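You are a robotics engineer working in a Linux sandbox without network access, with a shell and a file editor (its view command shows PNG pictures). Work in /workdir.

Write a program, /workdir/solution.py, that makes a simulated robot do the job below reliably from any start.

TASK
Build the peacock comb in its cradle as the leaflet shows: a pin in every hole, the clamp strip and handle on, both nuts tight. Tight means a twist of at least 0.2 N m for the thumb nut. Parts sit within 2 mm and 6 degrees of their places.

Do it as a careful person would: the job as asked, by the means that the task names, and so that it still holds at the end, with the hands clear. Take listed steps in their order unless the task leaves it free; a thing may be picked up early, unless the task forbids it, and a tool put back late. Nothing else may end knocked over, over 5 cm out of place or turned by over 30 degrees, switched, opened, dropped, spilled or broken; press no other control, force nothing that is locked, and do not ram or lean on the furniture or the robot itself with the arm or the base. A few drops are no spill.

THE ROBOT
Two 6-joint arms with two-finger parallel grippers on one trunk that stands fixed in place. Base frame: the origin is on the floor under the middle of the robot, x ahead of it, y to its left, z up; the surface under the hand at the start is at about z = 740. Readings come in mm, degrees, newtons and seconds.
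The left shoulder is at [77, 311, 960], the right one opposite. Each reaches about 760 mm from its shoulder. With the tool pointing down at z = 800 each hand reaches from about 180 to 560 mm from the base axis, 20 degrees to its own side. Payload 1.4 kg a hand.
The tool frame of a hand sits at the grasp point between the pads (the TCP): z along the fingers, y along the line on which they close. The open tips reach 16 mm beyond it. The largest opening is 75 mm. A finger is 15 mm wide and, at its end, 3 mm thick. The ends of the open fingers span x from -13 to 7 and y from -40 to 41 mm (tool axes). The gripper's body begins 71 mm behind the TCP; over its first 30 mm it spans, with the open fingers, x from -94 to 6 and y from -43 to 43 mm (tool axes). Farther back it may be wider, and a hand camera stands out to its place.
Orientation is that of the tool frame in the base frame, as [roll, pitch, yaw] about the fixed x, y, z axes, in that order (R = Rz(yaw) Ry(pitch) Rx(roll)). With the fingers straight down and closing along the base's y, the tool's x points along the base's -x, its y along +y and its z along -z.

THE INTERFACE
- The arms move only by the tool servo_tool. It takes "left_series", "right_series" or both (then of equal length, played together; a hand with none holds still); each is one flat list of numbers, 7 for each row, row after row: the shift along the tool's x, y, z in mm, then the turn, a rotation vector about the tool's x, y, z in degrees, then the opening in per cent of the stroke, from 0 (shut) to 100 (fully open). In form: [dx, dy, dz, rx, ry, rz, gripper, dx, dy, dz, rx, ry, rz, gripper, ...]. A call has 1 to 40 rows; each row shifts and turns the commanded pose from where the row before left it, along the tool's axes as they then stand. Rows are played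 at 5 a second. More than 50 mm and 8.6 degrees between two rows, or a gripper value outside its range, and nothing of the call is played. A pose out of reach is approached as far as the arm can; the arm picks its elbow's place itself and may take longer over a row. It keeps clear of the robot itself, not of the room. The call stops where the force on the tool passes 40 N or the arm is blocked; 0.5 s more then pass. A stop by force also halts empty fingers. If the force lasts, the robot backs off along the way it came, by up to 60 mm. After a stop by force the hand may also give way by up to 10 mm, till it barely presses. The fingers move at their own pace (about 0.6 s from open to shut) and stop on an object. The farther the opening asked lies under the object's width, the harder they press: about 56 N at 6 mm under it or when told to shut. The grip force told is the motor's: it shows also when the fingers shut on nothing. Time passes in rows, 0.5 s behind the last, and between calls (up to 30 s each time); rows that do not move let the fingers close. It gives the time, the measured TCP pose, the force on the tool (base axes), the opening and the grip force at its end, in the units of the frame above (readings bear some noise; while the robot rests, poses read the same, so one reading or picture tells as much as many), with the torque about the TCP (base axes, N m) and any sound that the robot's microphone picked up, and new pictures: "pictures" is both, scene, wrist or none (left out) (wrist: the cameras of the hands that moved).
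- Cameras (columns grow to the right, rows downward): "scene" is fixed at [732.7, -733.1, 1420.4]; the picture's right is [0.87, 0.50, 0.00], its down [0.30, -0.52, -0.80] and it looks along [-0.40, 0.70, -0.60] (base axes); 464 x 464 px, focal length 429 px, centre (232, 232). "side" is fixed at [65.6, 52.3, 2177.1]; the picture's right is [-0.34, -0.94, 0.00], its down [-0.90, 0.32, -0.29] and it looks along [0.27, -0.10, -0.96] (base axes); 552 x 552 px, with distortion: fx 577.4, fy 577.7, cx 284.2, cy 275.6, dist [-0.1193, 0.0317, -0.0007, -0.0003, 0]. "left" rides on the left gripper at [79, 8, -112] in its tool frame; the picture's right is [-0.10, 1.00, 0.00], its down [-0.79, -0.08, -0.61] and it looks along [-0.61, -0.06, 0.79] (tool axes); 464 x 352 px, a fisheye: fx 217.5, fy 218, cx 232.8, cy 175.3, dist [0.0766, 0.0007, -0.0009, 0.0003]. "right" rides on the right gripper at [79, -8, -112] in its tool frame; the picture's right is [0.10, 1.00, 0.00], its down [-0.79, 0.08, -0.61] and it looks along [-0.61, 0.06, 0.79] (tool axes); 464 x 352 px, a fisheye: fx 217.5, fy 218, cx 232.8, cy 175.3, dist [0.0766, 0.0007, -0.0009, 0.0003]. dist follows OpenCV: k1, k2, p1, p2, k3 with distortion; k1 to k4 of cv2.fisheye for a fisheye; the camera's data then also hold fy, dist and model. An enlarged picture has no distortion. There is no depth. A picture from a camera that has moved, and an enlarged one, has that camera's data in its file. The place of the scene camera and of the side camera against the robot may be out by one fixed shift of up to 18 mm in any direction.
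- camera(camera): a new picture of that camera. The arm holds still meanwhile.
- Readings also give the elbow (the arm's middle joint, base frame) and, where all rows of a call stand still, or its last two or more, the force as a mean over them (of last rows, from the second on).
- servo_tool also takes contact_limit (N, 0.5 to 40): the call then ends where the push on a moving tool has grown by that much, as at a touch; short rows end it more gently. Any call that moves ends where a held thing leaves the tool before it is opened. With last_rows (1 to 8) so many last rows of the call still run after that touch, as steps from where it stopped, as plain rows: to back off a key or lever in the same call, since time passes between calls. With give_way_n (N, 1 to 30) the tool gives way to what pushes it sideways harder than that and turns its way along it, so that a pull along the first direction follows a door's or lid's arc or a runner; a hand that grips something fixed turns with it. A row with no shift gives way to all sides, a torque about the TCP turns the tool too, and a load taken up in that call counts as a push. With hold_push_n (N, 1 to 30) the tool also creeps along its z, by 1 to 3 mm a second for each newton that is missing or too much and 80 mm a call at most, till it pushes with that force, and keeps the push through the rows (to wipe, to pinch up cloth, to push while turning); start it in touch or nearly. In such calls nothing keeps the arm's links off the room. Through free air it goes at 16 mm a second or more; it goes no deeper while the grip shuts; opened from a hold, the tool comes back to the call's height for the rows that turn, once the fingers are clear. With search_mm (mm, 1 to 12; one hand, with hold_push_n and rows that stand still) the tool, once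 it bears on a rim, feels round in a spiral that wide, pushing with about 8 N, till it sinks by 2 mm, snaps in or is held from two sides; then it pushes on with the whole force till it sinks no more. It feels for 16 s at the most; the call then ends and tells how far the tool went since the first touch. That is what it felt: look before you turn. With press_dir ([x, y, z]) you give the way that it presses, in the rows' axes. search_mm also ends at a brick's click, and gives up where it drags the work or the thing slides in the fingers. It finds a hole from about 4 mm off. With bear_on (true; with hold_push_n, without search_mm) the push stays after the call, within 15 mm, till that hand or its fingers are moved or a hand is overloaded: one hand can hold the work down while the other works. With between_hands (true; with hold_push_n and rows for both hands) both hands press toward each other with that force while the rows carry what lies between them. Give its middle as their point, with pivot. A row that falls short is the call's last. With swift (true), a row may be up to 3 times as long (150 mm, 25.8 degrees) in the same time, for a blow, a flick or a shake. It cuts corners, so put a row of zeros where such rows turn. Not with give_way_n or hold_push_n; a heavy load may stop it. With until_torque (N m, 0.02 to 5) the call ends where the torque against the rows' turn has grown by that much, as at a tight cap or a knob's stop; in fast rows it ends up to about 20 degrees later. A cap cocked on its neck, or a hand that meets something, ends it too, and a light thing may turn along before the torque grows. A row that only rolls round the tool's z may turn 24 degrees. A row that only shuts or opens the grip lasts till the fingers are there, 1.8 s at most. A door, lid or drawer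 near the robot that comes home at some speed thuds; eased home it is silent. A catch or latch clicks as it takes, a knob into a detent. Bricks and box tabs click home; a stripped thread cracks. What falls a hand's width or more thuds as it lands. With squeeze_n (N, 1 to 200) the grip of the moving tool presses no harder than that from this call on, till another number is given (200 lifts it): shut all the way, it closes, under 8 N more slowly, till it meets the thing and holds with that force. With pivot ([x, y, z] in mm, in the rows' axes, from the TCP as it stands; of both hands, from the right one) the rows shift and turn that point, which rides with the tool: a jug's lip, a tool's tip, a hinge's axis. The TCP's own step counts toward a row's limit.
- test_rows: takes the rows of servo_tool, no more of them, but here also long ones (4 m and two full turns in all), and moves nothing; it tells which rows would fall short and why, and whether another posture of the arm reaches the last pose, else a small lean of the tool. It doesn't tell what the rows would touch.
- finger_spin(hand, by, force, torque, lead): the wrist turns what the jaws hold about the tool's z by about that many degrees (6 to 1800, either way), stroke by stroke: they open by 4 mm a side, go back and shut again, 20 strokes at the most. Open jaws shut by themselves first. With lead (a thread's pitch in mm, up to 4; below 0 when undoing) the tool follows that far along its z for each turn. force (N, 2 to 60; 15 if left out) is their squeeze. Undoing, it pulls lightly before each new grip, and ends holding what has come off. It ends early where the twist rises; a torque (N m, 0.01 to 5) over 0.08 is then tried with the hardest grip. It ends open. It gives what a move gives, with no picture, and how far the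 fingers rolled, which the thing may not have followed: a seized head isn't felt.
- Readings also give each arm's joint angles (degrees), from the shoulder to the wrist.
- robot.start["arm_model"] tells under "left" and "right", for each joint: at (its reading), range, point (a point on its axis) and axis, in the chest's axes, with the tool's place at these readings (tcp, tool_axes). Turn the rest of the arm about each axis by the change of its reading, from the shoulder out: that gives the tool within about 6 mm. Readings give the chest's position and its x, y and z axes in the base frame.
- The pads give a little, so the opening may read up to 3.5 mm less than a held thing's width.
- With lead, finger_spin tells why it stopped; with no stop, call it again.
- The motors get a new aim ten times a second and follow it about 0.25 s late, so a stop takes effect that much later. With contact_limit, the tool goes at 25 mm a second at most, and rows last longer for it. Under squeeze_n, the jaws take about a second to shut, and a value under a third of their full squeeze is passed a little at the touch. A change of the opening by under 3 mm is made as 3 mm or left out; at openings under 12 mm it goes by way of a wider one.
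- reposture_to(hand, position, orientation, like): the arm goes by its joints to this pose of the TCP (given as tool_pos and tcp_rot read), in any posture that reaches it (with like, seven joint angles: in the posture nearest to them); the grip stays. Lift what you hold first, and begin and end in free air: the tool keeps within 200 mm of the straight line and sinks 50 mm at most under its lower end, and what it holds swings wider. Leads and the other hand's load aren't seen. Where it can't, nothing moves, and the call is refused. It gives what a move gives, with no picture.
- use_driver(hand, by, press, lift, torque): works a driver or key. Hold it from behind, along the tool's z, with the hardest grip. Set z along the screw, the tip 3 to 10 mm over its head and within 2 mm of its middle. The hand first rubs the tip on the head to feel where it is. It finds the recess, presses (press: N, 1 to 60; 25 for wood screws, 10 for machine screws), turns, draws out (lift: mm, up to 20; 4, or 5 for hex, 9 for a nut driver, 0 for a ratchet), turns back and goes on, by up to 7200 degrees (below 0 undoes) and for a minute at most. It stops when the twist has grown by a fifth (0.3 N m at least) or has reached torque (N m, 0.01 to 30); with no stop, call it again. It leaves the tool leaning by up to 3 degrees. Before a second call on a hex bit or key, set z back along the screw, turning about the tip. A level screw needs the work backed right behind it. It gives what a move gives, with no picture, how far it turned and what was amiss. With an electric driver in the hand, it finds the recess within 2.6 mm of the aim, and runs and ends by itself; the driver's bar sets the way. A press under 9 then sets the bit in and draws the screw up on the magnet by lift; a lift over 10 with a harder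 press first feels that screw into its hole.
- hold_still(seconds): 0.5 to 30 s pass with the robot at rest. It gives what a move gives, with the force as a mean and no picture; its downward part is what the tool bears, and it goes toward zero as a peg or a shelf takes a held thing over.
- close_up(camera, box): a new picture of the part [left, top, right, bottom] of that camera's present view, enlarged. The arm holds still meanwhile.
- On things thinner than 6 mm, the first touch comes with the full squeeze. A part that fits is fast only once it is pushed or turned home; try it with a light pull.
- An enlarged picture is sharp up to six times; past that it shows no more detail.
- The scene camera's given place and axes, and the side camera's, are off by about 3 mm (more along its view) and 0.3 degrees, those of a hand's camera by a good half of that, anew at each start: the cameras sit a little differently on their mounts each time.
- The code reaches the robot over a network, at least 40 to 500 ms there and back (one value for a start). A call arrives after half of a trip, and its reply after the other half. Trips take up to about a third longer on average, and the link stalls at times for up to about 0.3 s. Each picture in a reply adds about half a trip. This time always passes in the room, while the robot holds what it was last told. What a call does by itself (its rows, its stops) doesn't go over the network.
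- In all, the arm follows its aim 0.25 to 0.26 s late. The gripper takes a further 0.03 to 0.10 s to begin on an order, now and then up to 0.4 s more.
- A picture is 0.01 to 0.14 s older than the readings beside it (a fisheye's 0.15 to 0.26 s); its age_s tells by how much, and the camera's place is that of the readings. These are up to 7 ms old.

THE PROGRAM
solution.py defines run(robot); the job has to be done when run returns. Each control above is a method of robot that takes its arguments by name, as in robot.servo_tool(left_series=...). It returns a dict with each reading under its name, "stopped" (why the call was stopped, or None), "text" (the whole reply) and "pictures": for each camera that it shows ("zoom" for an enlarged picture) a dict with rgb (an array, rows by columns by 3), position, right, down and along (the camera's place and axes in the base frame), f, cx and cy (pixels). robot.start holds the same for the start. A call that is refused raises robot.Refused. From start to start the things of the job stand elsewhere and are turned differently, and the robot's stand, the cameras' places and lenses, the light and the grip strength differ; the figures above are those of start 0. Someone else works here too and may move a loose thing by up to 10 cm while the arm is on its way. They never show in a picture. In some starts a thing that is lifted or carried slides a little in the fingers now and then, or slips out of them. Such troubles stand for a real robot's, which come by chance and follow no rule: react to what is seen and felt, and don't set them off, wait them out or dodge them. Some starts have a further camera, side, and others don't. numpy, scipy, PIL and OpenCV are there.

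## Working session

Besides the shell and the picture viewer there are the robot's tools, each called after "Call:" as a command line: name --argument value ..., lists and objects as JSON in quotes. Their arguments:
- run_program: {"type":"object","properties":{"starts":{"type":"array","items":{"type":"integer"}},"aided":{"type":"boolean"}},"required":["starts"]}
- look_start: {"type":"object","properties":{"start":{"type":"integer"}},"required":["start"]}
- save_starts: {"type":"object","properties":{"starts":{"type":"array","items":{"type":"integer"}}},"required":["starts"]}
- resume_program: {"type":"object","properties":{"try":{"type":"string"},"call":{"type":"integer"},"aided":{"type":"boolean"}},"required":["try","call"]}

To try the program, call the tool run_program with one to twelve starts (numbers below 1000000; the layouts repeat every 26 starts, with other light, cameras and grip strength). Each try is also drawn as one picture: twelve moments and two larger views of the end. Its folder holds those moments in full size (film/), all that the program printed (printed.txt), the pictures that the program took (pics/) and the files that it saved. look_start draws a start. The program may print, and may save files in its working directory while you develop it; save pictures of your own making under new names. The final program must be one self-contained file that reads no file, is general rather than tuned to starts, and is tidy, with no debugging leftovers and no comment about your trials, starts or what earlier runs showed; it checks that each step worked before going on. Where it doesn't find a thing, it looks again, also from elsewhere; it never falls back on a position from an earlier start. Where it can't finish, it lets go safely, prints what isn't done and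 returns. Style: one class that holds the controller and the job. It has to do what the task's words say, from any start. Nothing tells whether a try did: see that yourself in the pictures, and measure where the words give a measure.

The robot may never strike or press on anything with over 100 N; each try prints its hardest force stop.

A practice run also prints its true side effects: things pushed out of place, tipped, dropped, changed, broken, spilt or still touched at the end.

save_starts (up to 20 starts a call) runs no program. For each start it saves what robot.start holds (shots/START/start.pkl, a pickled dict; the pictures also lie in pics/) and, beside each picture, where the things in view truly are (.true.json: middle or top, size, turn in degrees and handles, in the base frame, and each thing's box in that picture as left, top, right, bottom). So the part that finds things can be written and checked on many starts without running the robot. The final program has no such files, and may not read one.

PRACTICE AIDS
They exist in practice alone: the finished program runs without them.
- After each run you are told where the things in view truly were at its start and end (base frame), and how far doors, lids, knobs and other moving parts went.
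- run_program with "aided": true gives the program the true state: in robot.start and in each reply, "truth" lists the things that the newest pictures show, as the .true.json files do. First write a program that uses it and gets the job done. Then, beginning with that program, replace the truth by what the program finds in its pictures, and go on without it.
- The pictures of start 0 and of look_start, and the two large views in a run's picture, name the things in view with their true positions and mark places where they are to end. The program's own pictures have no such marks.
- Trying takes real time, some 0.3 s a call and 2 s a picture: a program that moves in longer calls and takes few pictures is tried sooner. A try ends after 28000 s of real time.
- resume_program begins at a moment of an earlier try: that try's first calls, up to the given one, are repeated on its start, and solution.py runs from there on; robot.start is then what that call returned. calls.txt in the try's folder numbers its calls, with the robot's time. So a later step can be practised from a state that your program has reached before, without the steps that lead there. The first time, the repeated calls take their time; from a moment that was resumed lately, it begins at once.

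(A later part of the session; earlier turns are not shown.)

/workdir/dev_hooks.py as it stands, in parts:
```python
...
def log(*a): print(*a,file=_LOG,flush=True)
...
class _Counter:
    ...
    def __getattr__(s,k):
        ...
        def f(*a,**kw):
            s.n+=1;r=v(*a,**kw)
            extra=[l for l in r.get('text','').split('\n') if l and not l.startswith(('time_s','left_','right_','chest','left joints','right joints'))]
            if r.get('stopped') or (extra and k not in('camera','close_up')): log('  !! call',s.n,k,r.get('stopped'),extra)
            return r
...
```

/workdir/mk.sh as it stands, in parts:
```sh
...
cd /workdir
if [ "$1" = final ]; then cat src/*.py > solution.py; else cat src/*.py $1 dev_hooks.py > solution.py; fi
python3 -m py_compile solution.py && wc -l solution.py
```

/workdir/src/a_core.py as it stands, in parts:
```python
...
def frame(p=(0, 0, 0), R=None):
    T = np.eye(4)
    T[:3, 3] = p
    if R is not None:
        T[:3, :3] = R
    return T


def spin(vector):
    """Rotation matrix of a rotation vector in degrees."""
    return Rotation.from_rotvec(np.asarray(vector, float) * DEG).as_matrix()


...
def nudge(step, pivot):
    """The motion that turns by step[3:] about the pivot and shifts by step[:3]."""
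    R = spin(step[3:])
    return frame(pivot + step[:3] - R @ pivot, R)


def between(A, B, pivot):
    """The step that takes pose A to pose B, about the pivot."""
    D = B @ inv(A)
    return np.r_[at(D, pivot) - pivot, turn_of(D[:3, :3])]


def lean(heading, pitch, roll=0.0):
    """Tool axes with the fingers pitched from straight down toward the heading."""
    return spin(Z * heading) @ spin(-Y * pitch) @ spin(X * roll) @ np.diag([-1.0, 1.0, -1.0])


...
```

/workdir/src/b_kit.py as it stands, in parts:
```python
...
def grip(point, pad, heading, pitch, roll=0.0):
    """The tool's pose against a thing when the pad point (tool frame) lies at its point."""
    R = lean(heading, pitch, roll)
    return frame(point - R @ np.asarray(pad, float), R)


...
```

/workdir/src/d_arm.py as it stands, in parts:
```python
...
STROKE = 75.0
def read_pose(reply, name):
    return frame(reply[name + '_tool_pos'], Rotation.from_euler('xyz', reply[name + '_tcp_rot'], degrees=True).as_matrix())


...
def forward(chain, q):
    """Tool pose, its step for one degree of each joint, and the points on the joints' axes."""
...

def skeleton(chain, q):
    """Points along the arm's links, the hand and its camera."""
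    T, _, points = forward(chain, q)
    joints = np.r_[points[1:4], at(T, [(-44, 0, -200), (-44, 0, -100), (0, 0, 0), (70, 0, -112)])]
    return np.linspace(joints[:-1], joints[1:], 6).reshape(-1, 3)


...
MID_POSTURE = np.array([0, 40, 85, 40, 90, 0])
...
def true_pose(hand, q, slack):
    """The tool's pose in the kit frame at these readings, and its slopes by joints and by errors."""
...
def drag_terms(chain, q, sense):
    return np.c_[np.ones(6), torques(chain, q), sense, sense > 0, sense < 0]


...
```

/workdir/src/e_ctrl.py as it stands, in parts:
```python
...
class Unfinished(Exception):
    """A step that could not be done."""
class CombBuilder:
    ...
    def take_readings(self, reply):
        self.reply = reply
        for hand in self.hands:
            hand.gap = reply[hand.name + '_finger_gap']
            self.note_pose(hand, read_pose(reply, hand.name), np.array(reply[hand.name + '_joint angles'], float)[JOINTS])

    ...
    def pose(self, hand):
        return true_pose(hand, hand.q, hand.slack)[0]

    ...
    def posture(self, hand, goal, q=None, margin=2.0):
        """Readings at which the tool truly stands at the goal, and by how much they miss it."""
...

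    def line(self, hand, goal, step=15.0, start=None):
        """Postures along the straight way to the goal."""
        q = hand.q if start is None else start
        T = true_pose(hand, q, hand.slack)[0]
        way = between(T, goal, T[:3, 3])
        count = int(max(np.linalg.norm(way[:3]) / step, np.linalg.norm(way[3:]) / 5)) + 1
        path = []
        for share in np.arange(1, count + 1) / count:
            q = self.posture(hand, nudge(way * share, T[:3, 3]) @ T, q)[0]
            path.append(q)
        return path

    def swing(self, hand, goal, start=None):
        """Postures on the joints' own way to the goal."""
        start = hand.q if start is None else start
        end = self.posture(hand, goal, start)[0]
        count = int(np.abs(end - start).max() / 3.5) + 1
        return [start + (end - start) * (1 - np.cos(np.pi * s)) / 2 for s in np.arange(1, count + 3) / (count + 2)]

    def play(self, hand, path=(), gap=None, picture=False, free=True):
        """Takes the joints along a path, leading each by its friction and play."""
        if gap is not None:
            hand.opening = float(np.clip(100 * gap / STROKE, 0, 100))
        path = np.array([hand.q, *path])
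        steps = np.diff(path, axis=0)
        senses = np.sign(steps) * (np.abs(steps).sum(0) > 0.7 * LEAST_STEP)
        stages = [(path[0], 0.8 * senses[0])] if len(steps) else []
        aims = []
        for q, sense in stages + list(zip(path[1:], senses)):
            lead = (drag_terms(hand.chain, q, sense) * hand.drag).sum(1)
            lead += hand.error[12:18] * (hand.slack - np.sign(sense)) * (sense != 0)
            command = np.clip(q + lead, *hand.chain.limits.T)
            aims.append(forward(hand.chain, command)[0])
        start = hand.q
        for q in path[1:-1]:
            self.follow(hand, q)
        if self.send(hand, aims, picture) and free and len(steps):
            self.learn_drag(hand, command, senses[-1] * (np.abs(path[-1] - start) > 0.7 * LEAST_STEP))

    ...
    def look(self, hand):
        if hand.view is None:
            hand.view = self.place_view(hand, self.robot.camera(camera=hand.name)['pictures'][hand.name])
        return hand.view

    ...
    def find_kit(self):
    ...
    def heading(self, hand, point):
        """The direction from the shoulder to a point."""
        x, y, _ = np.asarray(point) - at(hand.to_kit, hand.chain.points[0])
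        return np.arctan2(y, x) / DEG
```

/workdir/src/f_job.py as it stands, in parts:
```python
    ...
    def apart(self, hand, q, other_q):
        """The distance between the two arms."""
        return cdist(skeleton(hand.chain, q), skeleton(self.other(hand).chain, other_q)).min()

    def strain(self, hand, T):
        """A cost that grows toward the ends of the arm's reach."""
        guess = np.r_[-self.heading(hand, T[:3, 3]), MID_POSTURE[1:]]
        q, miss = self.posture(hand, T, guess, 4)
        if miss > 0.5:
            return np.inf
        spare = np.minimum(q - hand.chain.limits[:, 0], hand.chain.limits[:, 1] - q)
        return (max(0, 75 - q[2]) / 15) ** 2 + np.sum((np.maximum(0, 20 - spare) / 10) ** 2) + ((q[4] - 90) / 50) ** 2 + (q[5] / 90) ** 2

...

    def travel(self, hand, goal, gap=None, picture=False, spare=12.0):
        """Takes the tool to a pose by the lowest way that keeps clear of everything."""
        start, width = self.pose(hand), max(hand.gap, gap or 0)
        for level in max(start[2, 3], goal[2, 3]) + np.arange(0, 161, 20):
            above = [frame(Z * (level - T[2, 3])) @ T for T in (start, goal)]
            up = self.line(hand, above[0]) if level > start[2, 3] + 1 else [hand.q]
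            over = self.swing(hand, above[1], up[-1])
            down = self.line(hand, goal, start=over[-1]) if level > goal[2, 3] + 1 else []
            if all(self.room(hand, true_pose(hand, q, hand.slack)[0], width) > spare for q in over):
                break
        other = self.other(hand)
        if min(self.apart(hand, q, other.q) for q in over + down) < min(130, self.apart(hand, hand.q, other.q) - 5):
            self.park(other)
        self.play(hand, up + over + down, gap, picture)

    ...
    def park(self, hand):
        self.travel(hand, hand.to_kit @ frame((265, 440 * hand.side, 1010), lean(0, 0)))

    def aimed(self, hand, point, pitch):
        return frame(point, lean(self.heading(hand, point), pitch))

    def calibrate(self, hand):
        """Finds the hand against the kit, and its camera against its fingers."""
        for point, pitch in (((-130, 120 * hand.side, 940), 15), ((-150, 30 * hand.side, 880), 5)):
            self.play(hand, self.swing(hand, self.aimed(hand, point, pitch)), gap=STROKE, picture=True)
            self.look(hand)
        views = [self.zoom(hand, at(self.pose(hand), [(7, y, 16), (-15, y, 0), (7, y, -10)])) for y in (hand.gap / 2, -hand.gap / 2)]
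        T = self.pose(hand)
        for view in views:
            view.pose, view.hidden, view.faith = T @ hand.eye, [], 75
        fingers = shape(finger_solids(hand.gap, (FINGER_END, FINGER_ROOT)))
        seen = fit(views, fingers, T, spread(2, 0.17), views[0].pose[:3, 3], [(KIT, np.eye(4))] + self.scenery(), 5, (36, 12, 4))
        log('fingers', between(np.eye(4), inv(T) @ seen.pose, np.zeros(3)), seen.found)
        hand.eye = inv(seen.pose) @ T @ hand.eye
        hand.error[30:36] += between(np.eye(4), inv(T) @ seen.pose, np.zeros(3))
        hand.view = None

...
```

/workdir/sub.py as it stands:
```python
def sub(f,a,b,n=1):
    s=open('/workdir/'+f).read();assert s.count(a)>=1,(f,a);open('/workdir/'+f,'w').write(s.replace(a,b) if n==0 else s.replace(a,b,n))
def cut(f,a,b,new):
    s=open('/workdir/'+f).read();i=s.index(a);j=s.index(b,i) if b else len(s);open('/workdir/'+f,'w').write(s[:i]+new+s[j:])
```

```bash
cd /workdir; cut -c1-215 runs/014_start0/dev.txt | grep -v snap
```

```text
['stopped', 'text', 'time_s', 'left_tool_pos', 'left_tcp_rot', 'left_ft_force', 'left_moment', 'left_finger_gap', 'left_grasp_force', 'left_joint angles', 'left_elbow', 'right_tool_pos', 'right_tcp_rot', 'right_ft_f
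   resync [ 0.    0.52  0.72 -0.75  0.    0.  ] [False  True  True  True False False]
#2 l t369 rows 3 at [ 12.7  57.8 918.8] err [ 0.6 -0.7  7.7 -0.3 -0.4 -0.1] dq [-0.  -2.4 -5.5  7.9 -0.  -0. ] F [-0.2, -0.8, -1.0] [-0.07, -0.05, 0.04] gap 26.5 0.0
   resync [ 0.68  0.3   0.03  0.08 -0.16  0.58] [ True False False False  True  True]
#3 l t376 rows 26 at [-245.6  464.4 1011.3] err [-1.7  3.4  1.3  0.3 -0.3  0.1] dq [-58.7 -31.2  15.2  54.1   0.6 -29.7] F [1.5, 0.8, 1.0] [0.02, 0.0, 0.07] gap 26.5 0.0
   resync [-0.31  0.8  -1.02  0.68  0.31 -0.58] [ True  True  True  True  True  True]
#4 r t382 rows 24 at [-245.1 -416.2 1009. ] err [-0.2  2.8 -1.  -0.  -0.6 -0.2] dq [-61.2  -2.2 -13.8  53.9   7.3 -16.2] F [-0.2, 0.3, -2.0] [-0.01, -0.02, -0.03] gap 75.1 0.0
   look#5 l wide [-2.2   0.19 -1.12  0.97  0.43 -0.86] found 0.73 n 685 
#5 l t388 rows 20 at [-131.1  116.7  939.6] err [-1.1 -3.3 -0.4  0.4  0.8 -1.1] dq [ 62.2  16.3  -4.  -26.9  -0.2  29.9] F [-2.1, 1.3, -0.4] [-0.03, 0.08, -0.04] gap 75.1 0.1
   look#6 l wide [ 2.12  0.23 -1.19  0.3   0.08  0.17] found 0.68 n 664 
#6 l t392 rows 8 at [-146.6   29.7  882.3] err [ 3.4 -0.3  2.3  0.4 -0.1  0.3] dq [ 11.5  20.2 -17.    6.    0.2   0.6] F [-3.0, 3.5, -0.8] [-0.06, -0.01, -0.05] gap 75.1 0.1
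   look#7 l zoom [ 0.07 -0.    0.05  0.01 -0.01 -0.01] found 0.83 n 83 
   look#8 l zoom [ 0.03 -0.06  0.03  0.01  0.01  0.05] found 0.78 n 127 
fingers [ 1.5   1.12 -1.39  0.13 -0.45 -0.11] 0.5419319075816781
  !! call 9 servo_tool None ['left hand out of reach, approached as far as the arm can: row 11 (row 11: joint 4 at its end (1 is at the shoulder); short by 10.0 mm and 2.0 degrees)']
#9 l t397 rows 34 at [ -90.   -18.3 1027.2] err [ 153.9 -479.3   17.2   -8.9  -22.9  -42.9] dq [-73.7 -35.6  22.1  19.3   0.2 -29.6] F [-1.4, 1.0, -0.3] [-0.06, -0.01, -0.03] gap 75.1 0.0
  !! call 10 servo_tool None ['right hand out of reach, approached as far as the arm can: row 16 (row 16: the arm would meet the other arm; short by 15.0 mm and 1.0 degrees)']
   look#10 r wide [-3.07 -5.27  0.69  1.05  1.64 -2.75] found 0.73 n 678 
#10 r t401 rows 18 at [-130.1 -165.2  942.8] err [ -0.1 -45.2   2.8  -0.6   3.8  -5.5] dq [ 55.6  12.3   1.1 -27.7   0.2  28.8] F [1.8, 0.7, 0.4] [-0.03, 0.06, 0.01] gap 75.1 0.1
  !! call 11 servo_tool None ['right hand out of reach, approached as far as the arm can: row 1 (row 1: the arm would meet the other arm; short by 4.0 mm and 0.0 degrees)']
   look#11 r wide [ 0.21  0.44  0.21  0.06 -0.07 -0.01] found 0.70 n 740 
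#11 r t403 rows 8 at [-129.8 -165.   942.8] err [  20.2 -135.    62.8    4.1   -5.   -18.9] dq [ 20.6  19.5 -13.1  -0.1   1.3   1.5] F [-0.6, -0.6, 0.4] [-0.02, 0.01, 0.02] gap 75.1 0.1
   look#12 r zoom [ 0.16 -0.11  0.02 -0.03 -0.03 -0.03] found 0.61 n 210 
   look#13 r zoom [-0.36  0.56 -0.29  0.05 -0.1  -0.02] found 0.60 n 351 
fingers [ 0.64  0.6   0.03 -0.15 -0.46 -0.17] 0.4718269815357447
   resync [-0.32  0.76 -1.28  0.81 -0.2  -0.46] [ True  True  True  True  True  True]
#14 r t410 rows 21 at [-246.3 -417.2 1007.8] err [-1.4  1.8 -2.2 -0.3 -0.1 -0.1] dq [-48.6 -10.1  -2.6  24.4   1.6 -27.8] F [2.6, -0.6, 0.5] [0.02, -0.01, -0.01] gap 75.1 0.0
STATE 14
PLAN strip right 3.9663196009640713 [-0.   20.29 11.28] [ 0.   -0.59 -0.81] [-0.    0.59 -0.81] [-0.    0.59 -0.81]
   resync [-0.2  -0.39  0.01  0.52 -0.71 -0.07] [ True  True  True  True  True  True]
#15 l t418 rows 26 at [-242.1  463.1 1008.4] err [ 1.8  2.1 -1.6  0.6  0.2 -0.1] dq [-73.3 -47.9  77.5  -4.8   0.3 -29.4] F [3.6, 1.8, 1.3] [0.02, 0.06, 0.0] gap 75.1 0.1
  !! call 16 servo_tool stopped in row 40 (right hand): the force on the tool passed its limit at 52 N (the readings are from after the stop); the commanded pose is now the measured one ['stops so far: 1, the hardes
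#16 r t427 rows 41 at [-193.6   83.6  785.7] err [ 73.9  77.1 213.5  17.9 -14.3  -4.7] dq [ 78.4 112.8 -85.1   5.4 -26.5  -9.5] F [-1.5, -2.6, 5.0] [0.01, -0.05, 0.02] gap 53.8 0.0
   look#17 r wide [-2.88 -1.53 -1.97 -0.69  0.41  0.09] found 0.74 n 187 
   look#18 r zoom [-0.95  0.65 -0.41 -0.04 -0.21  0.16] found 0.64 n 50 UNSURE
   measure strip [-103.38  201.32  760.91] [  0.1   -0.42 179.9 ] moved [ 1.62  1.32 -0.09  0.27  0.06 -0.1 ] found 0.43 n 211 [0.44 0.41 0.28 0.2  0.26 0.23]
  !! call 19 servo_tool None ['stops so far: 1, the hardest at 52 N']
   look#19 r wide [-5.4  -0.93 -2.78 -0.58  0.24  0.11] found 0.71 n 340 
   resync [-1.02 -0.71 -1.07  1.66 -1.55  1.19] [ True  True  True  True  True  True]
#19 r t432 rows 9 at [-113.1  182.6  774.8] err [ -9.7   1.6 -13.3  -1.5  -1.4   1.4] dq [  1.4  -6.8  12.  -43.    5.6   0.6] F [2.5, 3.6, -1.2] [-0.04, 0.08, -0.03] gap 54.0 0.0
   look#20 r zoom [-0.12 -0.1   0.01 -0.02 -0.02  0.  ] found 0.78 n 101 
   measure strip [-103.36  201.36  760.95] [  -0.1     0.5  -179.85] moved [0.02 0.04 0.04 0.05 0.   0.25] found 0.05 n 306 [0.33 0.61 0.27 0.2  0.3  0.23]
  !! call 21 servo_tool None ['stops so far: 1, the hardest at 52 N']
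#21 r t435 rows 3 at [-101.8  182.   776.5] err [1.5 1.  3.4 0.5 0.1 0.2] dq [-1.5  1.2 -1.6 -0.2 -2.1  0.7] F [-3.4, -3.8, 1.2] [-0.01, -0.05, -0.01] gap 54.0 0.1
  !! call 22 servo_tool None ['stops so far: 1, the hardest at 52 N']
#22 r t437 rows 1 at [-101.5  182.6  776.2] err [ 1.4  1.6  4.1  0.3 -0.4  0.2] dq [0.  0.5 0.  0.  0.  0.4] F [-3.5, -3.9, 1.3] [0.05, -0.08, 0.05] gap 54.0 0.0
  !! call 23 servo_tool None ['stops so far: 1, the hardest at 52 N']
#23 r t438 rows 1 at [-101.4  182.7  776.3] err [ 1.4  1.2  4.4  0.4 -0.5  0.2] dq [0.  0.4 0.  0.  0.  0.5] F [-1.2, -1.7, 2.8] [-0.1, -0.06, -0.03] gap 54.0 0.0
  !! call 24 servo_tool None ['stops so far: 1, the hardest at 52 N']
#24 r t440 rows 1 at [-101.4  182.8  776.3] err [ 1.3  1.2  4.4  0.4 -0.5  0.3] dq [0.  0.5 0.  0.  0.  0.5] F [-0.8, -0.7, 1.8] [-0.09, -0.02, 0.02] gap 54.0 0.2
  !! call 25 servo_tool None ['stops so far: 1, the hardest at 52 N']
#25 r t442 rows 1 at [-101.2  183.7  776.2] err [ 1.5  2.   4.4  0.4 -0.3  0.1] dq [0.  0.5 0.  0.  0.  0.4] F [-2.7, -2.5, 2.2] [-0.05, -0.07, -0.07] gap 54.0 0.2
  !! call 26 servo_tool None ['stops so far: 1, the hardest at 52 N']
#26 r t444 rows 3 at [-101.4  183.6  776.1] err [ 2.2  2.6  2.9  0.9 -0.2  0.5] dq [ 0.7  0.   0.   1.1  2.5 -0.8] F [-2.3, -2.8, -0.4] [0.05, -0.02, -0.01] gap 54.0 0.0
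  !! call 27 servo_tool None ['stops so far: 1, the hardest at 52 N']
#27 r t445 rows 1 at [-101.7  183.3  775.6] err [ 1.8  1.9  3.3  0.5 -0.4 -0. ] dq [0.  0.3 0.  0.5 0.  0.2] F [-2.0, -2.6, 2.3] [0.03, -0.06, 0.04] gap 54.0 0.1
  !! call 28 servo_tool None ['stops so far: 1, the hardest at 52 N']
#28 r t447 rows 1 at [-101.6  183.2  775.6] err [ 1.7  1.8  3.3  0.3 -0.3  0. ] dq [0.  0.3 0.  0.4 0.  0. ] F [-4.6, -4.1, 2.3] [0.03, -0.13, -0.01] gap 54.0 0.1
  !! call 29 servo_tool None ['stops so far: 1, the hardest at 52 N']
#29 r t448 rows 1 at [-101.5  183.8  776. ] err [ 1.5  1.6  4.   0.4 -0.5  0.1] dq [0.  0.4 0.  0.  0.  0.9] F [-2.7, -3.2, 1.8] [-0.02, -0.04, -0.02] gap 54.0 0.1
  !! call 30 servo_tool None ['stops so far: 1, the hardest at 52 N']
   look#30 r wide [-0.05  1.3   1.32  0.05 -0.16  0.16] found 0.69 n 382 
#30 r t450 rows 0 at [-101.5  185.   773.1] err [-0.   1.1 -2.9 -0.1  0.1 -0.2] dq  F [-2.4, -2.3, 1.4] [0.04, -0.02, -0.01] gap 0.0 43.3
   grip [-6.32  2.02 19.38] [-0.58 -0.   -0.82]
  !! call 31 servo_tool None ['stops so far: 1, the hardest at 52 N']
#31 r t453 rows 4 at [-104.7  181.2  789.6] err [-3.2 -3.8 -8.4 -1.1  0.9  0.1] dq [-0.  -2.1 -1.8  3.9 -0.  -0. ] F [-0.9, -0.3, -2.1] [0.05, -0.01, 0.04] gap 0.0 42.7
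  !! call 32 servo_tool None ['stops so far: 1, the hardest at 52 N']
   look#32 r wide [-1.21  0.46 -1.39 -0.14  0.02  0.36] found 0.91 n 161 
#32 r t458 rows 16 at [  1.9 -17.7 864.8] err [ 0.2 -1.3 -8.7 -1.   0.9  0.1] dq [-24.8 -13.2   5.1  18.7  -9.4 -25.6] F [4.4, 1.9, 0.3] [-0.01, -0.02, -0.05] gap 0.0 43.4
  !! call 33 servo_tool None ['stops so far: 1, the hardest at 52 N']
   look#33 l wide [-0.45  0.26  0.7   0.23  0.14 -0.  ] found 0.71 n 604 
#33 l t465 rows 23 at [-126.7  118.   969.6] err [ 1.  -0.8 -0.7  0.2  0.6  0.3] dq [ 59.   -4.3  17.7 -50.5 -10.5  17.1] F [0.8, 0.3, 1.4] [0.03, 0.02, -0.04] gap 75.1 0.0
   look#34 r zoom [ 0.04 -0.02 -0.04 -0.02 -0.03 -0.03] found 0.92 n 106 
   look#35 l zoom [ 0.15 -0.02 -0.    0.03  0.01  0.01] found 0.52 n 549 
   measure strip [ -0.2   -1.5  853.61] [  1.15  -3.79 177.75] moved [ 0.05  0.4   1.19  3.41 -0.16 -2.34] found 0.09 n 638 [0.2  0.39 0.3  0.14 0.95 0.14]
   grip [-7.31  1.98 18.62] [-0.53  0.   -0.85]
   miss 8.12196951907734
  !! call 36 servo_tool None ['stops so far: 1, the hardest at 52 N']
#36 r t468 rows 3 at [  2.5 -15.9 866.9] err [-0.1 -0.1  2.3  0.   0.2 -0. ] dq [ 1.2 -0.2  0.   0.   2.9 -2.4] F [0.5, 0.6, 0.1] [0.01, 0.01, -0.02] gap 0.0 43.3
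  !! call 37 servo_tool None ['stops so far: 1, the hardest at 52 N']
#37 r t470 rows 1 at [  3.1 -15.6 857.8] err [-0.2 -0.1 -6.6 -0.3  0.7  0. ] dq [ 0.   0.5 -0.4  0.   0.   0. ] F [-4.9, -2.0, -1.3] [-0.03, -0.03, -0.02] gap 0.0 42.8
  !! call 38 servo_tool None ['stops so far: 1, the hardest at 52 N']
#38 r t471 rows 1 at [  3.3 -15.4 862.9] err [-0.7 -0.3 -1.5 -0.3  0.6 -0.1] dq [ 0.  -0.8  0.   0.   0.   0.4] F [5.3, 2.4, 0.0] [0.01, -0.03, 0.02] gap 0.0 43.2
  !! call 39 servo_tool None ['stops so far: 1, the hardest at 52 N']
#39 r t473 rows 1 at [  2.6 -15.9 865.4] err [-1.2 -0.6  0.7 -0.2  0.4  0.1] dq [ 0.  -0.2  0.   0.   0.  -0.2] F [3.5, 0.4, 0.4] [-0.03, 0.01, -0.01] gap 0.0 43.5
  !! call 40 servo_tool None ['stops so far: 1, the hardest at 52 N']
#40 r t474 rows 1 at [  2.8 -15.7 862.6] err [-0.7 -0.3 -2.  -0.2  0.5 -0. ] dq [ 0.   0.3 -0.4  0.   0.   0. ] F [-5.1, -2.8, -1.4] [0.04, -0.02, 0.02] gap 0.0 42.9
  !! call 41 servo_tool None ['stops so far: 1, the hardest at 52 N']
#41 r t476 rows 1 at [  1.9 -16.4 865.5] err [-1.4 -0.9  0.9 -0.3  0.4  0.1] dq [ 0.  -0.2  0.   0.   0.  -0.2] F [-0.2, -0.1, -0.8] [0.02, 0.01, -0.02] gap 0.0 42.8
  !! call 42 servo_tool None ['stops so far: 1, the hardest at 52 N']
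#42 r t478 rows 1 at [  3.  -15.8 862.4] err [-0.7 -0.4 -2.4 -0.2  0.5 -0.1] dq [ 0.   0.5 -0.7  0.   0.   0.3] F [-4.8, -2.5, -0.9] [0.06, -0.04, 0.03] gap 0.0 42.6
  !! call 43 servo_tool None ['stops so far: 1, the hardest at 52 N']
#43 r t479 rows 1 at [  2.5 -16.  865.6] err [-0.9 -0.4  0.8 -0.2  0.4  0. ] dq [ 0.  -0.3  0.   0.   0.   0. ] F [0.4, 1.1, -0.4] [-0.01, -0.02, -0.02] gap 0.0 42.9
   look#44 r wide [-0.33  0.08 -0.38 -0.01  0.05  0.03] found 0.91 n 183 
   miss 2.5535116863959924
   miss 2.5535116863959924
   miss 2.5535116863959924
   look#45 r zoom [-0.12 -0.04 -0.06 -0.02 -0.01 -0.01] found 0.88 n 127 
   look#46 l zoom [ 0.01 -0.1  -0.09  0.02  0.01 -0.02] found 0.51 n 550 
   measure strip [  0.07   0.34 855.1 ] [  0.94  -3.39 178.9 ] moved [-0.3   0.26  1.81  3.1   0.26 -1.14] found 0.08 n 622 [0.31 0.42 0.39 0.18 1.05 0.23]
   grip [-8.46  2.29 17.2 ] [-0.48 -0.   -0.88]
  !! call 47 servo_tool None ['stops so far: 1, the hardest at 52 N']
   look#47 r wide [0.35 0.31 0.69 0.03 0.04 0.05] found 0.86 n 263 
#47 r t484 rows 6 at [ -0.7 -17.  847.2] err [-0.8  0.1 -1.6 -0.3  0.7  0.1] dq [0.  1.9 0.  0.  0.  0. ] F [-3.5, -2.3, 0.5] [0.01, 0.0, 0.03] gap 0.0 43.2
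   look#48 r zoom [ 0.17 -0.01  0.12  0.    0.02  0.01] found 0.75 n 241 
   look#49 l zoom [-0.01 -0.05 -0.09  0.01  0.01 -0.02] found 0.50 n 469 
   measure strip [ -3.76  -1.47 837.61] [  4.9   -3.64 178.46] moved [ 0.13 -0.36  1.02  1.31  0.14 -0.39] found 0.08 n 596 [0.25 0.37 0.29 0.18 0.65 0.18]
   grip [-8.65  2.23 16.14] [-0.46 -0.   -0.89]
  !! call 50 servo_tool None ['stops so far: 1, the hardest at 52 N']
   look#50 r wide [ 0.3  -0.59 -0.31  0.   -0.06 -0.15] found 0.83 n 211 
#50 r t488 rows 5 at [  4.2 -14.7 834.4] err [ 1.3  0.2  3.2  0.1 -0.2 -0.1] dq [ 1.1 -0.2  3.6 -4.7  3.4 -1.1] F [4.0, 1.2, 0.0] [0.04, 0.02, -0.02] gap 0.0 43.1
   look#51 r zoom [-0.08  0.01 -0.12 -0.01 -0.02 -0.06] found 0.72 n 159 
   look#52 l zoom [-0.07 -0.09 -0.09  0.01  0.02 -0.02] found 0.47 n 498 
   measure strip [  0.76   0.36 822.54] [  2.01   0.85 179.41] moved [-0.6   0.02 -1.41 -0.58  1.48 -0.42] found 0.19 n 591 [0.21 0.19 0.28 0.17 0.62 0.16]
   grip [-8.05  2.83 17.41] [-0.47 -0.03 -0.88]
  !! call 53 servo_tool None ['stops so far: 1, the hardest at 52 N']
#53 r t491 rows 0 at [ 18.4 -12.4 837.2] err [14.1  2.2  2.9  0.3 -3.7  0.4] dq  F [1.3, -0.4, -0.7] [0.06, -0.1, -0.01] gap 53.6 0.1
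  !! call 54 servo_tool None ['stops so far: 1, the hardest at 52 N']
   look#54 r wide [ 0.95 -0.07 -0.12 -0.03  0.04  0.06] found 0.72 n 337 
#54 r t493 rows 3 at [ 18.9 -15.2 873.3] err [ 0.6 -2.8 -3.9 -0.5  0.7 -0.1] dq [-0.  -0.3 -8.6  8.9 -0.  -0. ] F [-4.9, -2.0, -1.4] [-0.01, -0.03, -0.03] gap 53.8 0.1
   look#55 r zoom [ 0.2  -0.11  0.04 -0.    0.01  0.01] found 0.60 n 357 
   look#56 l zoom [-0.06 -0.09 -0.08  0.    0.02 -0.02] found 0.48 n 533 
   measure strip [  2.43   0.3  821.22] [  -3.01    0.13 -179.8 ] moved [ 1.67 -0.06 -1.32  0.64  0.64  0.75] found 0.22 n 693 [0.18 0.59 0.25 0.23 0.55 0.23]
STATE 56
PLAN handle right 1.7866872015801596 [ 1.55  2.36 39.29] [-0.26 -0.39 -0.88] [ 0.26  0.39 -0.88] [ 0.26  0.39 -0.88]
  !! call 57 servo_tool None ['stops so far: 1, the hardest at 52 N']
   look#57 r wide [ 1.31 -0.31  1.09  0.13 -0.36 -0.23] found 0.64 n 468 
#57 r t503 rows 29 at [-106.5 -202.6  830.4] err [ 0.1 -0.3 -1.9 -0.1  0.5 -0.2] dq [-16.  -45.3  85.1 -45.9   3.5  -8.2] F [0.0, -0.8, 2.3] [-0.03, 0.05, 0.01] gap 41.8 0.2
   look#58 r zoom [0.02 0.03 0.07 0.01 0.01 0.  ] found 0.54 n 169 
   measure handle [-104.9  -200.76  753.08] [  -0.21    0.11 -179.79] moved [ 0.1  -0.76  0.08  0.07  0.14  0.21] found 0.36 n 433 [0.15 0.31 0.26 0.19 0.22 0.11]
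  !! call 59 servo_tool None ['stops so far: 1, the hardest at 52 N']
   look#59 r wide [-1.2   1.32 -0.32  0.08  0.01  0.26] found 0.64 n 419 
#59 r t506 rows 2 at [-108.1 -203.9  805.4] err [-1.8 -0.7 -3.   0.2  0.7  0. ] dq [-0.2  3.2  2.4 -5.8 -0.3 -0.7] F [0.8, 0.5, 1.6] [0.0, 0.04, -0.03] gap 41.8 0.0
   look#60 r zoom [-0.03  0.17  0.1   0.01 -0.01  0.02] found 0.47 n 222 
   measure handle [-104.88 -200.62  753.09] [  -0.23    0.18 -179.88] moved [ 0.02  0.14  0.01  0.05  0.01 -0.09] found 0.36 n 428 [0.15 0.34 0.25 0.19 0.23 0.11]
  !! call 61 servo_tool None ['stops so far: 1, the hardest at 52 N']
#61 r t509 rows 3 at [-108.1 -204.6  791.1] err [-1.8 -1.6 -2.3 -0.4  0.7 -0.2] dq [ 0.2  2.   1.2 -4.   0.3  0.2] F [-0.2, -0.7, 0.7] [-0.02, 0.0, 0.07] gap 41.8 0.0
  !! call 62 servo_tool None ['stops so far: 1, the hardest at 52 N']
#62 r t510 rows 1 at [-107.2 -202.5  791.7] err [-1.1  0.5 -0.1  0.2  0.3  0.1] dq [ 0.   0.   0.  -0.6 -0.4  0. ] F [-0.6, -0.8, 0.5] [-0.06, 0.03, 0.01] gap 41.8 0.1
  !! call 63 servo_tool None ['stops so far: 1, the hardest at 52 N']
#63 r t512 rows 1 at [-106.4 -204.9  791.7] err [ 0.1 -1.6 -0.2 -0.   0.1 -0.4] dq [-0.1  0.   0.   0.   0.  -0.9] F [0.0, 0.2, 1.2] [0.0, 0.0, -0.01] gap 41.8 0.1
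  !! call 64 servo_tool None ['stops so far: 1, the hardest at 52 N']
#64 r t514 rows 1 at [-106.8 -203.9  791.8] err [-0.4 -0.6 -0.1 -0.1  0.1  0.2] dq [ 0.   0.   0.   0.  -0.6 -0.4] F [-1.3, 0.3, -0.6] [-0.01, -0.02, -0.04] gap 41.8 0.0
  !! call 65 servo_tool None ['stops so far: 1, the hardest at 52 N']
   look#65 r wide [-0.16  0.22 -0.39  0.06  0.01 -0.02] found 0.64 n 413 
#65 r t516 rows 0 at [-106. -203.  792.] err [ 0.8  0.8  0.2  0.2 -0.2  0.1] dq  F [-0.3, -0.4, 0.5] [-0.01, -0.06, 0.0] gap 19.6 56.2
   grip [14.04  8.1  35.49] [-0.41 -0.23 -0.88]
  !! call 66 servo_tool None ['stops so far: 1, the hardest at 52 N']
#66 r t518 rows 4 at [-112.2 -204.5  813.1] err [-6.2 -1.4 -3.9 -0.3  1.5  0. ] dq [-0.  -4.2 -1.9  6.1 -0.  -0. ] F [0.4, -0.1, -3.4] [-0.02, -0.04, 0.0] gap 19.6 56.1
  !! call 67 servo_tool None ['stops so far: 1, the hardest at 52 N']
   look#67 r wide [ 0.81 -0.02  0.53 -0.01  0.1   0.18] found 0.68 n 281 
#67 r t524 rows 23 at [ -5.3  -6.  892.5] err [-4.  -3.7 -7.7 -1.2  1.6  0. ] dq [ 22.1  25.8 -61.1  27.2   8.8  21.2] F [-2.8, -2.4, -1.8] [0.0, -0.04, 0.01] gap 19.6 56.0
   look#68 r zoom [ 0.15 -0.02 -0.05  0.02  0.01 -0.  ] found 0.58 n 300 
   look#69 l zoom [ 0.05 -0.1   0.08  0.02  0.01 -0.05] found 0.47 n 383 
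   measure handle [ -4.65  -3.61 853.4 ] [  2.     1.78 174.78] moved [ 0.29  0.7  -0.08 -0.01 -0.37 -5.18] found 0.44 n 739 [0.12 0.16 0.13 0.13 0.25 0.11]
   grip [13.43  7.9  35.9 ] [-0.41 -0.23 -0.88]
   miss 22.672926096659282
  !! call 70 servo_tool None ['stops so far: 1, the hardest at 52 N']
#70 r t528 rows 6 at [ -2.5  -6.6 886.2] err [-3.2 -4.1 -5.4 -0.4  1.1 -0.2] dq [-0.8  0.8 -0.9  0.  -3.2 -5.3] F [-3.9, -1.0, -1.6] [-0.01, 0.0, -0.03] gap 19.6 55.5
  !! call 71 servo_tool None ['stops so far: 1, the hardest at 52 N']
#71 r t530 rows 2 at [ -2.4  -6.1 888.4] err [-3.1 -3.1 -3.7 -0.8  0.6 -0.2] dq [ 0.   0.  -1.   0.  -0.5  0. ] F [-3.2, -2.2, -2.3] [-0.03, -0.01, 0.03] gap 19.6 56.5
  !! call 72 servo_tool None ['stops so far: 1, the hardest at 52 N']
#72 r t532 rows 2 at [ -1.8  -4.  885.9] err [-2.6 -1.1 -5.4 -0.4  0.9  0. ] dq [ 0.   0.4 -1.1  0.  -0.4  0. ] F [-4.6, -2.3, -1.6] [0.0, -0.08, 0.03] gap 19.6 56.5
  !! call 73 servo_tool None ['stops so far: 1, the hardest at 52 N']
#73 r t534 rows 1 at [ -1.8  -4.  888.3] err [-2.5 -1.5 -3.1 -0.4  0.8  0. ] dq [ 0.  -0.3 -0.6  0.   0.   0. ] F [0.9, 0.0, -1.6] [0.0, 0.02, 0.01] gap 19.6 56.2
  !! call 74 servo_tool None ['stops so far: 1, the hardest at 52 N']
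#74 r t535 rows 1 at [ -0.4  -3.4 892.7] err [-1.3 -1.   0.5 -0.3  0.4 -0. ] dq [ 0.   0.  -0.7  0.   0.   0. ] F [-4.0, -1.9, -1.8] [0.02, -0.02, -0.03] gap 19.6 55.8
  !! call 75 servo_tool None ['stops so far: 1, the hardest at 52 N']
#75 r t537 rows 1 at [ -1.1  -3.6 886.9] err [-2.3 -1.2 -4.6 -0.3  0.6  0. ] dq [ 0.   0.5 -0.6  0.   0.   0. ] F [-4.0, -2.1, -1.8] [0.05, -0.02, 0.03] gap 19.6 56.2
  !! call 76 servo_tool None ['stops so far: 1, the hardest at 52 N']
#76 r t538 rows 1 at [ -1.3  -3.4 889.6] err [-2.4 -1.2 -2.1 -0.3  0.7  0. ] dq [ 0.  -0.2 -0.5  0.   0.   0. ] F [1.2, 1.4, -1.9] [-0.03, 0.02, -0.01] gap 19.6 55.8
  !! call 77 servo_tool None ['stops so far: 1, the hardest at 52 N']
#77 r t540 rows 1 at [ -0.   -3.5 887.9] err [-1.6 -1.  -3.7 -0.4  0.7 -0. ] dq [ 0.   0.2 -0.7  0.   0.2  0. ] F [-2.2, -1.1, -1.5] [-0.01, -0.01, 0.0] gap 19.6 56.1
   look#78 r wide [-0.23  0.11  0.2   0.02 -0.03  0.12] found 0.80 n 217 
   miss 2.786045486492721
  !! call 79 servo_tool None ['stops so far: 1, the hardest at 52 N']
#79 r t542 rows 1 at [ -1.4  -4.1 887.5] err [-2.6 -1.4 -4.1 -0.4  0.7  0. ] dq [ 0.  -0.4  0.   0.   0.  -0.3] F [5.0, 2.1, -1.9] [0.0, 0.03, -0.02] gap 19.6 56.0
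  !! call 80 servo_tool None ['stops so far: 1, the hardest at 52 N']
#80 r t544 rows 1 at [ -0.7  -3.8 890.7] err [-2.3 -1.5 -1.2 -0.4  0.6 -0. ] dq [ 0.   0.  -0.8  0.   0.   0. ] F [-3.0, -1.5, -1.4] [0.04, -0.02, -0.01] gap 19.6 55.9
  !! call 81 servo_tool None ['stops so far: 1, the hardest at 52 N']
#81 r t546 rows 1 at [  0.2  -3.1 889. ] err [-1.6 -0.9 -2.7 -0.3  0.6 -0. ] dq [ 0.   0.4 -0.8  0.   0.   0. ] F [-4.2, -2.5, -1.7] [0.02, -0.04, -0.01] gap 19.6 55.9
  !! call 82 servo_tool None ['stops so far: 1, the hardest at 52 N']
#82 r t547 rows 1 at [ -0.6  -3.7 889.5] err [-2.5 -1.5 -2.  -0.4  0.6 -0. ] dq [ 0.   0.  -0.5  0.   0.   0. ] F [-3.1, -1.6, -2.3] [0.0, -0.01, -0.01] gap 19.6 55.9
  !! call 83 servo_tool None ['stops so far: 1, the hardest at 52 N']
#83 r t549 rows 1 at [ -0.5  -3.5 889.7] err [-2.5 -1.4 -2.1 -0.4  0.7  0. ] dq [ 0.   0.2 -0.7  0.   0.   0. ] F [-3.7, -1.6, -1.5] [-0.01, -0.01, 0.01] gap 19.6 55.8
  !! call 84 servo_tool None ['stops so far: 1, the hardest at 52 N']
#84 r t550 rows 1 at [ -0.6  -3.7 888.5] err [-2.8 -1.8 -3.4 -0.5  0.8 -0. ] dq [ 0.   0.2 -0.8  0.   0.   0. ] F [-5.4, -2.4, -1.5] [0.01, -0.05, 0.03] gap 19.6 55.7
  !! call 85 servo_tool None ['stops so far: 1, the hardest at 52 N']
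#85 r t552 rows 1 at [  0.   -3.4 891.4] err [-2.3 -1.5 -1.4 -0.4  0.6 -0. ] dq [ 0.   0.  -0.8  0.   0.   0. ] F [-3.3, -1.6, -2.2] [0.02, 0.05, 0.0] gap 19.6 56.0
  !! call 86 servo_tool None ['stops so far: 1, the hardest at 52 N']
#86 r t554 rows 1 at [ -0.2  -3.4 891.3] err [-2.6 -1.5 -0.9 -0.4  0.6  0. ] dq [ 0.   0.   0.  -0.7  0.   0. ] F [-2.8, -2.0, -1.4] [-0.01, 0.0, 0.0] gap 19.6 56.2
   look#87 r wide [-0.16  0.08 -0.18 -0.02  0.03  0.05] found 0.77 n 218 
   miss 4.584010193927381
  !! call 88 servo_tool None ['stops so far: 1, the hardest at 52 N']
#88 r t556 rows 1 at [  1.   -2.6 890.3] err [-1.5 -0.9 -1.7 -0.2  0.4  0. ] dq [ 0.   0.3 -0.6  0.   0.   0. ] F [-5.6, -2.4, -2.5] [0.0, -0.04, 0.0] gap 19.6 56.1
  !! call 89 servo_tool None ['stops so far: 1, the hardest at 52 N']
#89 r t557 rows 1 at [  1.2  -2.5 893.1] err [-1.4 -0.9  0.5 -0.2  0.3 -0. ] dq [ 0.   0.  -0.4  0.   0.   0. ] F [-4.2, -2.2, -2.0] [0.04, -0.01, 0.02] gap 19.6 55.6
  !! call 90 servo_tool None ['stops so far: 1, the hardest at 52 N']
#90 r t559 rows 1 at [  1.5  -2.2 890.5] err [-1.2 -0.6 -1.7 -0.2  0.5  0. ] dq [ 0.   0.4 -0.5  0.   0.   0. ] F [-3.5, -3.0, -1.1] [0.03, 0.0, 0.03] gap 19.6 55.6
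  !! call 91 servo_tool None ['stops so far: 1, the hardest at 52 N']
#91 r t561 rows 1 at [  1.4  -2.4 891.3] err [-1.4 -1.  -1.  -0.3  0.4  0. ] dq [ 0.   0.  -0.4  0.   0.   0. ] F [-2.0, -0.8, -1.0] [-0.03, 0.0, -0.02] gap 19.6 55.9
  !! call 92 servo_tool None ['stops so far: 1, the hardest at 52 N']
#92 r t563 rows 6 at [ -1.7  -4.5 886. ] err [-2.7 -1.9 -5.6 -0.5  0.8 -0.1] dq [ 0.  -2.9  5.7 -5.1  0.   0. ] F [5.3, 2.3, -0.9] [0.0, 0.05, 0.01] gap 19.6 56.0
  !! call 93 servo_tool None ['stops so far: 1, the hardest at 52 N']
#93 r t565 rows 1 at [ -0.3  -3.5 889.7] err [-1.9 -1.1 -1.3 -0.3  0.5 -0. ] dq [ 0.   0.  -0.9  0.   0.   0. ] F [-3.9, -0.5, -2.8] [-0.03, 0.01, 0.0] gap 19.6 55.7
  !! call 94 servo_tool None ['stops so far: 1, the hardest at 52 N']
#94 r t566 rows 1 at [  0.6  -3.1 893. ] err [-1.2 -0.8  0.3 -0.2  0.3 -0. ] dq [ 0.   0.  -0.5  0.   0.   0. ] F [-3.9, -2.4, -1.8] [0.02, -0.02, 0.02] gap 19.6 56.0
  !! call 95 servo_tool None ['stops so far: 1, the hardest at 52 N']
#95 r t568 rows 1 at [ -0.4  -3.5 889.9] err [-2.4 -1.2 -1.9 -0.2  0.5  0. ] dq [ 0.   0.5 -0.5  0.   0.   0. ] F [-2.6, -1.5, 0.0] [0.01, 0.01, 0.01] gap 19.6 55.9
   look#96 r wide [ 0.1  -0.06  0.27 -0.02 -0.02  0.03] found 0.79 n 216 
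   miss 3.265520030932358
  !! call 97 servo_tool None ['stops so far: 1, the hardest at 52 N']
#97 r t570 rows 1 at [  1.   -2.7 894.2] err [-1.1 -0.4  1.9 -0.1  0.2  0.1] dq [ 0.   0.  -0.4  0.   0.   0. ] F [-1.9, -1.3, -1.6] [0.02, -0.05, 0.04] gap 19.6 55.9
  !! call 98 servo_tool None ['stops so far: 1, the hardest at 52 N']
#98 r t572 rows 1 at [  0.   -3.1 889.6] err [-2.1 -1.2 -2.2 -0.2  0.5  0. ] dq [ 0.   0.6 -0.5  0.   0.   0. ] F [-2.3, -1.4, -1.7] [0.03, -0.03, 0.02] gap 19.6 56.0
  !! call 99 servo_tool None ['stops so far: 1, the hardest at 52 N']
#99 r t573 rows 1 at [  0.4  -3.2 891.7] err [-1.7 -1.3 -1.  -0.3  0.4 -0. ] dq [ 0.   0.  -0.6  0.   0.   0. ] F [-3.3, -2.6, -1.6] [0.04, 0.02, 0.0] gap 19.6 56.3
  !! call 100 servo_tool None ['stops so far: 1, the hardest at 52 N']
#100 r t575 rows 1 at [  0.7  -2.9 887.1] err [-1.7 -0.9 -4.8 -0.3  0.6  0. ] dq [ 0.   0.4 -0.6  0.   0.   0. ] F [-4.6, -1.4, -1.7] [0.0, -0.02, 0.03] gap 19.6 55.9
  !! call 101 servo_tool None ['stops so far: 1, the hardest at 52 N']
#101 r t577 rows 1 at [  0.3  -3.3 888.4] err [-2.  -1.4 -3.5 -0.3  0.7 -0. ] dq [ 0.  -0.3 -0.3  0.   0.   0. ] F [0.9, 0.9, -2.9] [0.05, -0.01, 0.0] gap 19.6 56.0
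  !! call 102 servo_tool None ['stops so far: 1, the hardest at 52 N']
#102 r t578 rows 1 at [  1.7  -2.6 891.6] err [-0.8 -0.6 -0.  -0.2  0.2 -0. ] dq [ 0.   0.  -0.6  0.   0.   0. ] F [-3.0, -0.1, -1.9] [0.01, -0.03, 0.03] gap 19.6 55.7
   look#103 r wide [-0.1  -0.11 -0.33 -0.05  0.04  0.04] found 0.81 n 217 
   look#104 r zoom [-0.05 -0.04 -0.15  0.    0.03 -0.01] found 0.76 n 231 
   look#105 l zoom [ 0.02 -0.15  0.1  -0.01 -0.   -0.05] found 0.48 n 435 
   measure handle [  1.65   0.65 852.39] [  -5.65   -1.34 -179.87] moved [ 0.15  0.21 -0.39 -0.1   0.05 -0.04] found 0.48 n 728 [0.12 0.16 0.12 0.12 0.25 0.1 ]
   grip [13.41  7.81 36.35] [-0.41 -0.23 -0.88]
  !! call 106 servo_tool None ['stops so far: 1, the hardest at 52 N']
   look#106 r wide [ 0.22 -0.05  0.32  0.01 -0.07 -0.  ] found 0.77 n 225 
#106 r t583 rows 5 at [  1.5  -2.5 878.1] err [ 0.4  0.7  0.3  0.2 -0.1  0.1] dq [0.  1.6 0.  0.  0.  0. ] F [-0.7, -0.4, -0.2] [0.01, -0.02, -0.03] gap 19.6 56.5
   look#107 r zoom [ 0.13 -0.03  0.05  0.01 -0.02 -0.02] found 0.76 n 228 
   look#108 l zoom [-0.02 -0.16  0.04  0.    0.01 -0.04] found 0.46 n 440 
   measure handle [ -0.1   -0.01 838.66] [  -7.55   -2.13 -179.81] moved [ 0.21  0.23  0.03  0.14 -0.05 -0.03] found 0.44 n 730 [0.13 0.16 0.13 0.14 0.25 0.11]
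   grip [13.2   7.59 36.45] [-0.41 -0.23 -0.88]
  !! call 109 servo_tool None ['stops so far: 1, the hardest at 52 N']
   look#109 r wide [ 0.15 -0.48  0.01 -0.04  0.06  0.01] found 0.79 n 216 
#109 r t586 rows 3 at [ -1.6  -3.7 866.9] err [-0.1 -0.2 -1.2  0.3  0.2  0.1] dq [  0.6  -5.6  13.4 -12.7   1.5   0.1] F [4.2, 2.1, -1.0] [0.02, 0.06, -0.02] gap 19.6 56.2
   look#110 r zoom [ 0.02 -0.05 -0.05  0.02  0.02 -0.02] found 0.76 n 223 
   look#111 l zoom [-0.01 -0.2   0.03 -0.    0.   -0.03] found 0.47 n 470 
   measure handle [ -0.25  -0.26 827.61] [  -0.32    0.13 -179.94] moved [-0.14 -0.24 -0.02 -0.15  0.05  0.02] found 0.45 n 638 [0.12 0.16 0.13 0.13 0.23 0.11]
   grip [13.41  7.74 36.34] [-0.41 -0.23 -0.88]
  !! call 112 servo_tool None ['stops so far: 1, the hardest at 52 N']
#112 r t589 rows 0 at [ -1.9  -4.5 867.2] err [-0.4 -0.8  0.2 -0.2 -0.1 -0. ] dq  F [3.2, 1.6, -0.9] [-0.03, 0.02, 0.03] gap 41.8 0.1
  !! call 113 servo_tool None ['stops so far: 1, the hardest at 52 N']
   look#113 r wide [ 0.27  0.26  0.2   0.07 -0.04  0.03] found 0.76 n 280 
#113 r t592 rows 3 at [ -1.7  -4.1 909.1] err [ 0.2  0.4  1.9  0.1 -0.2  0. ] dq [-0.  -1.5 -6.6  8.1 -0.  -0. ] F [1.2, 0.4, -1.7] [0.01, -0.01, 0.0] gap 41.8 0.1
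   look#114 r zoom [0.02 0.05 0.03 0.01 0.   0.01] found 0.74 n 250 
   look#115 l zoom [-0.01 -0.17  0.02 -0.01  0.01 -0.03] found 0.47 n 478 
   measure handle [ -0.29  -0.72 820.59] [  0.22  -0.14 179.76] moved [-0.04 -0.46 -7.02  0.   -0.06 -0.3 ] found 0.36 n 506 [0.26 0.19 0.15 0.15 0.44 0.11]
STATE 115
```

```bash
cd /workdir && python3 - <<'E'
from sub import *
sub('dev_hooks.py',"'right joints'))","'right joints','stops so far'))")
sub('src/b_kit.py',"    R = lean(heading, pitch, roll)\n","    R = spin(Y * roll) @ lean(heading, pitch)\n")
sub('src/a_core.py',"def lean(heading, pitch, roll=0.0):","def lean(heading, pitch):")
sub('src/a_core.py'," @ spin(X * roll) @ np.diag"," @ np.diag")
cut('src/e_ctrl.py',"    def line(","    def play(",'''    def solve(self, hand, goal, margin=2.0):
        """The posture for a pose anywhere, or None if it is out of reach."""
        q, miss = self.posture(hand, goal, np.r_[-self.heading(hand, goal[:3, 3]), MID_POSTURE[1:]], margin)
        return q if miss < 0.5 else None

    def line(self, hand, goal, step=15.0, start=None):
        """Postures along the straight way to the goal, as far as the arm reaches."""
        q = hand.q if start is None else start
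        T = true_pose(hand, q, hand.slack)[0]
        way = between(T, goal, T[:3, 3])
        count = int(max(np.linalg.norm(way[:3]) / step, np.linalg.norm(way[3:]) / 5)) + 1
        path = []
        for share in np.arange(1, count + 1) / count:
            q, miss = self.posture(hand, nudge(way * share, T[:3, 3]) @ T, q)
            if miss > 1.5:
                break
            path.append(q)
        return path

''')
cut('src/f_job.py',"    def strain(","        spare = ",'''    def strain(self, hand, T):
        """A cost that grows toward the ends of the arm's reach."""
        q = self.solve(hand, T, 4)
        if q is None:
            return np.inf
''')
cut('src/f_job.py',"    def travel(","    # -----",'''    def travel(self, hand, goal, gap=None, picture=False):
        """Takes the tool to a pose by the lowest way that keeps clear of everything."""
        last = self.solve(hand, goal)
        if last is None:
            raise Unfinished('a place is out of reach')
        ends = [(hand.q, self.pose(hand)), (last, goal)]
        best = (-np.inf, None)
        for k in range(12):
            level = min(T[2, 3] for _, T in ends) + 20 * k
            up, down = ([q] + (self.line(hand, frame(Z * (level - T[2, 3])) @ T, start=q) if level > T[2, 3] + 1 else []) for q, T in ends)
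            over = swing(up[-1], down[-1], 3.0 * max(0, k - 5))
            room = min(self.room(hand, true_pose(hand, q, hand.slack)[0], max(hand.gap, gap or 0)) for q in over)
            if room > best[0]:
                best = (room, up[1:] + over + down[-2::-1])
            if room > 12:
                break
        other = self.other(hand)
        if min(self.apart(hand, q, other.q) for q in best[1]) < min(130, self.apart(hand, hand.q, other.q) - 5):
            self.park(other)
        self.play(hand, best[1], gap, picture)

''')
sub('src/d_arm.py','def skeleton(','''def swing(start, end, arch=0.0):
    """Postures on the joints' own way, eased at both ends and arched upward by the shoulder."""
    count = int((np.abs(end - start).max() + 2 * arch) / 3.5) + 3
    return [start + (end - start) * (1 - np.cos(a)) / 2 - np.eye(6)[1] * arch * np.sin(a) for a in np.linspace(0, np.pi, count + 1)[1:]]


def skeleton(''')
sub('src/f_job.py',"self.play(hand, self.swing(hand, self.aimed(hand, point, pitch)), gap=STROKE, picture=True)\n            self.look(hand)","self.travel(hand, self.aimed(hand, point, pitch), STROKE, True)")
sub('src/f_job.py',"frame((265, 440 * hand.side, 1010), lean(0, 0))","frame((290, 440 * hand.side, 1000), lean(10 * hand.side, 15))")
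E
cat > exp/e6.py <<'E'


def run(robot):
    b=CombBuilder(robot);b.find_kit()
    h=b.hands[0]
    _ld=CombBuilder.learn_drag
    def ld(self,hand,command,sense):
        terms=drag_terms(hand.chain,hand.q,sense);log('   surprise',(command-hand.q-(terms*hand.drag).sum(1))*(sense!=0))
    CombBuilder.learn_drag=ld
    P=[b.aimed(h,(-130,120,940),15),b.aimed(h,(-60,250,900),40),b.aimed(h,(-150,30,880),5)]
    def tour():
        for T in P: b.travel(h,T)
    tour()
    for k in range(2):
        q=h.q+np.array([-2,-3,1,2,2,-2])*(1+k);A=forward(h.chain,q)[0]
        r=robot.reposture_to(hand='left',position=[float(v) for v in A[:3,3]],orientation=[float(v) for v in Rotation.from_matrix(A[:3,:3]).as_euler('xyz',degrees=True)])
        log(r['text']);b.take_readings(r);log('q-cmd',h.q-q,between(A,read_pose(r,'left'),A[:3,3]))
        r=robot.servo_tool(left_series=[0,0,0,0,0,0,100]*5);b.take_readings(r);log('q-cmd',h.q-q)
        h.aim=A
        tour()
    log(robot.camera(camera='left').keys(),robot.camera(camera='left')['text'])
E
./mk.sh exp/e6.py
```

```text
1073 solution.py
```

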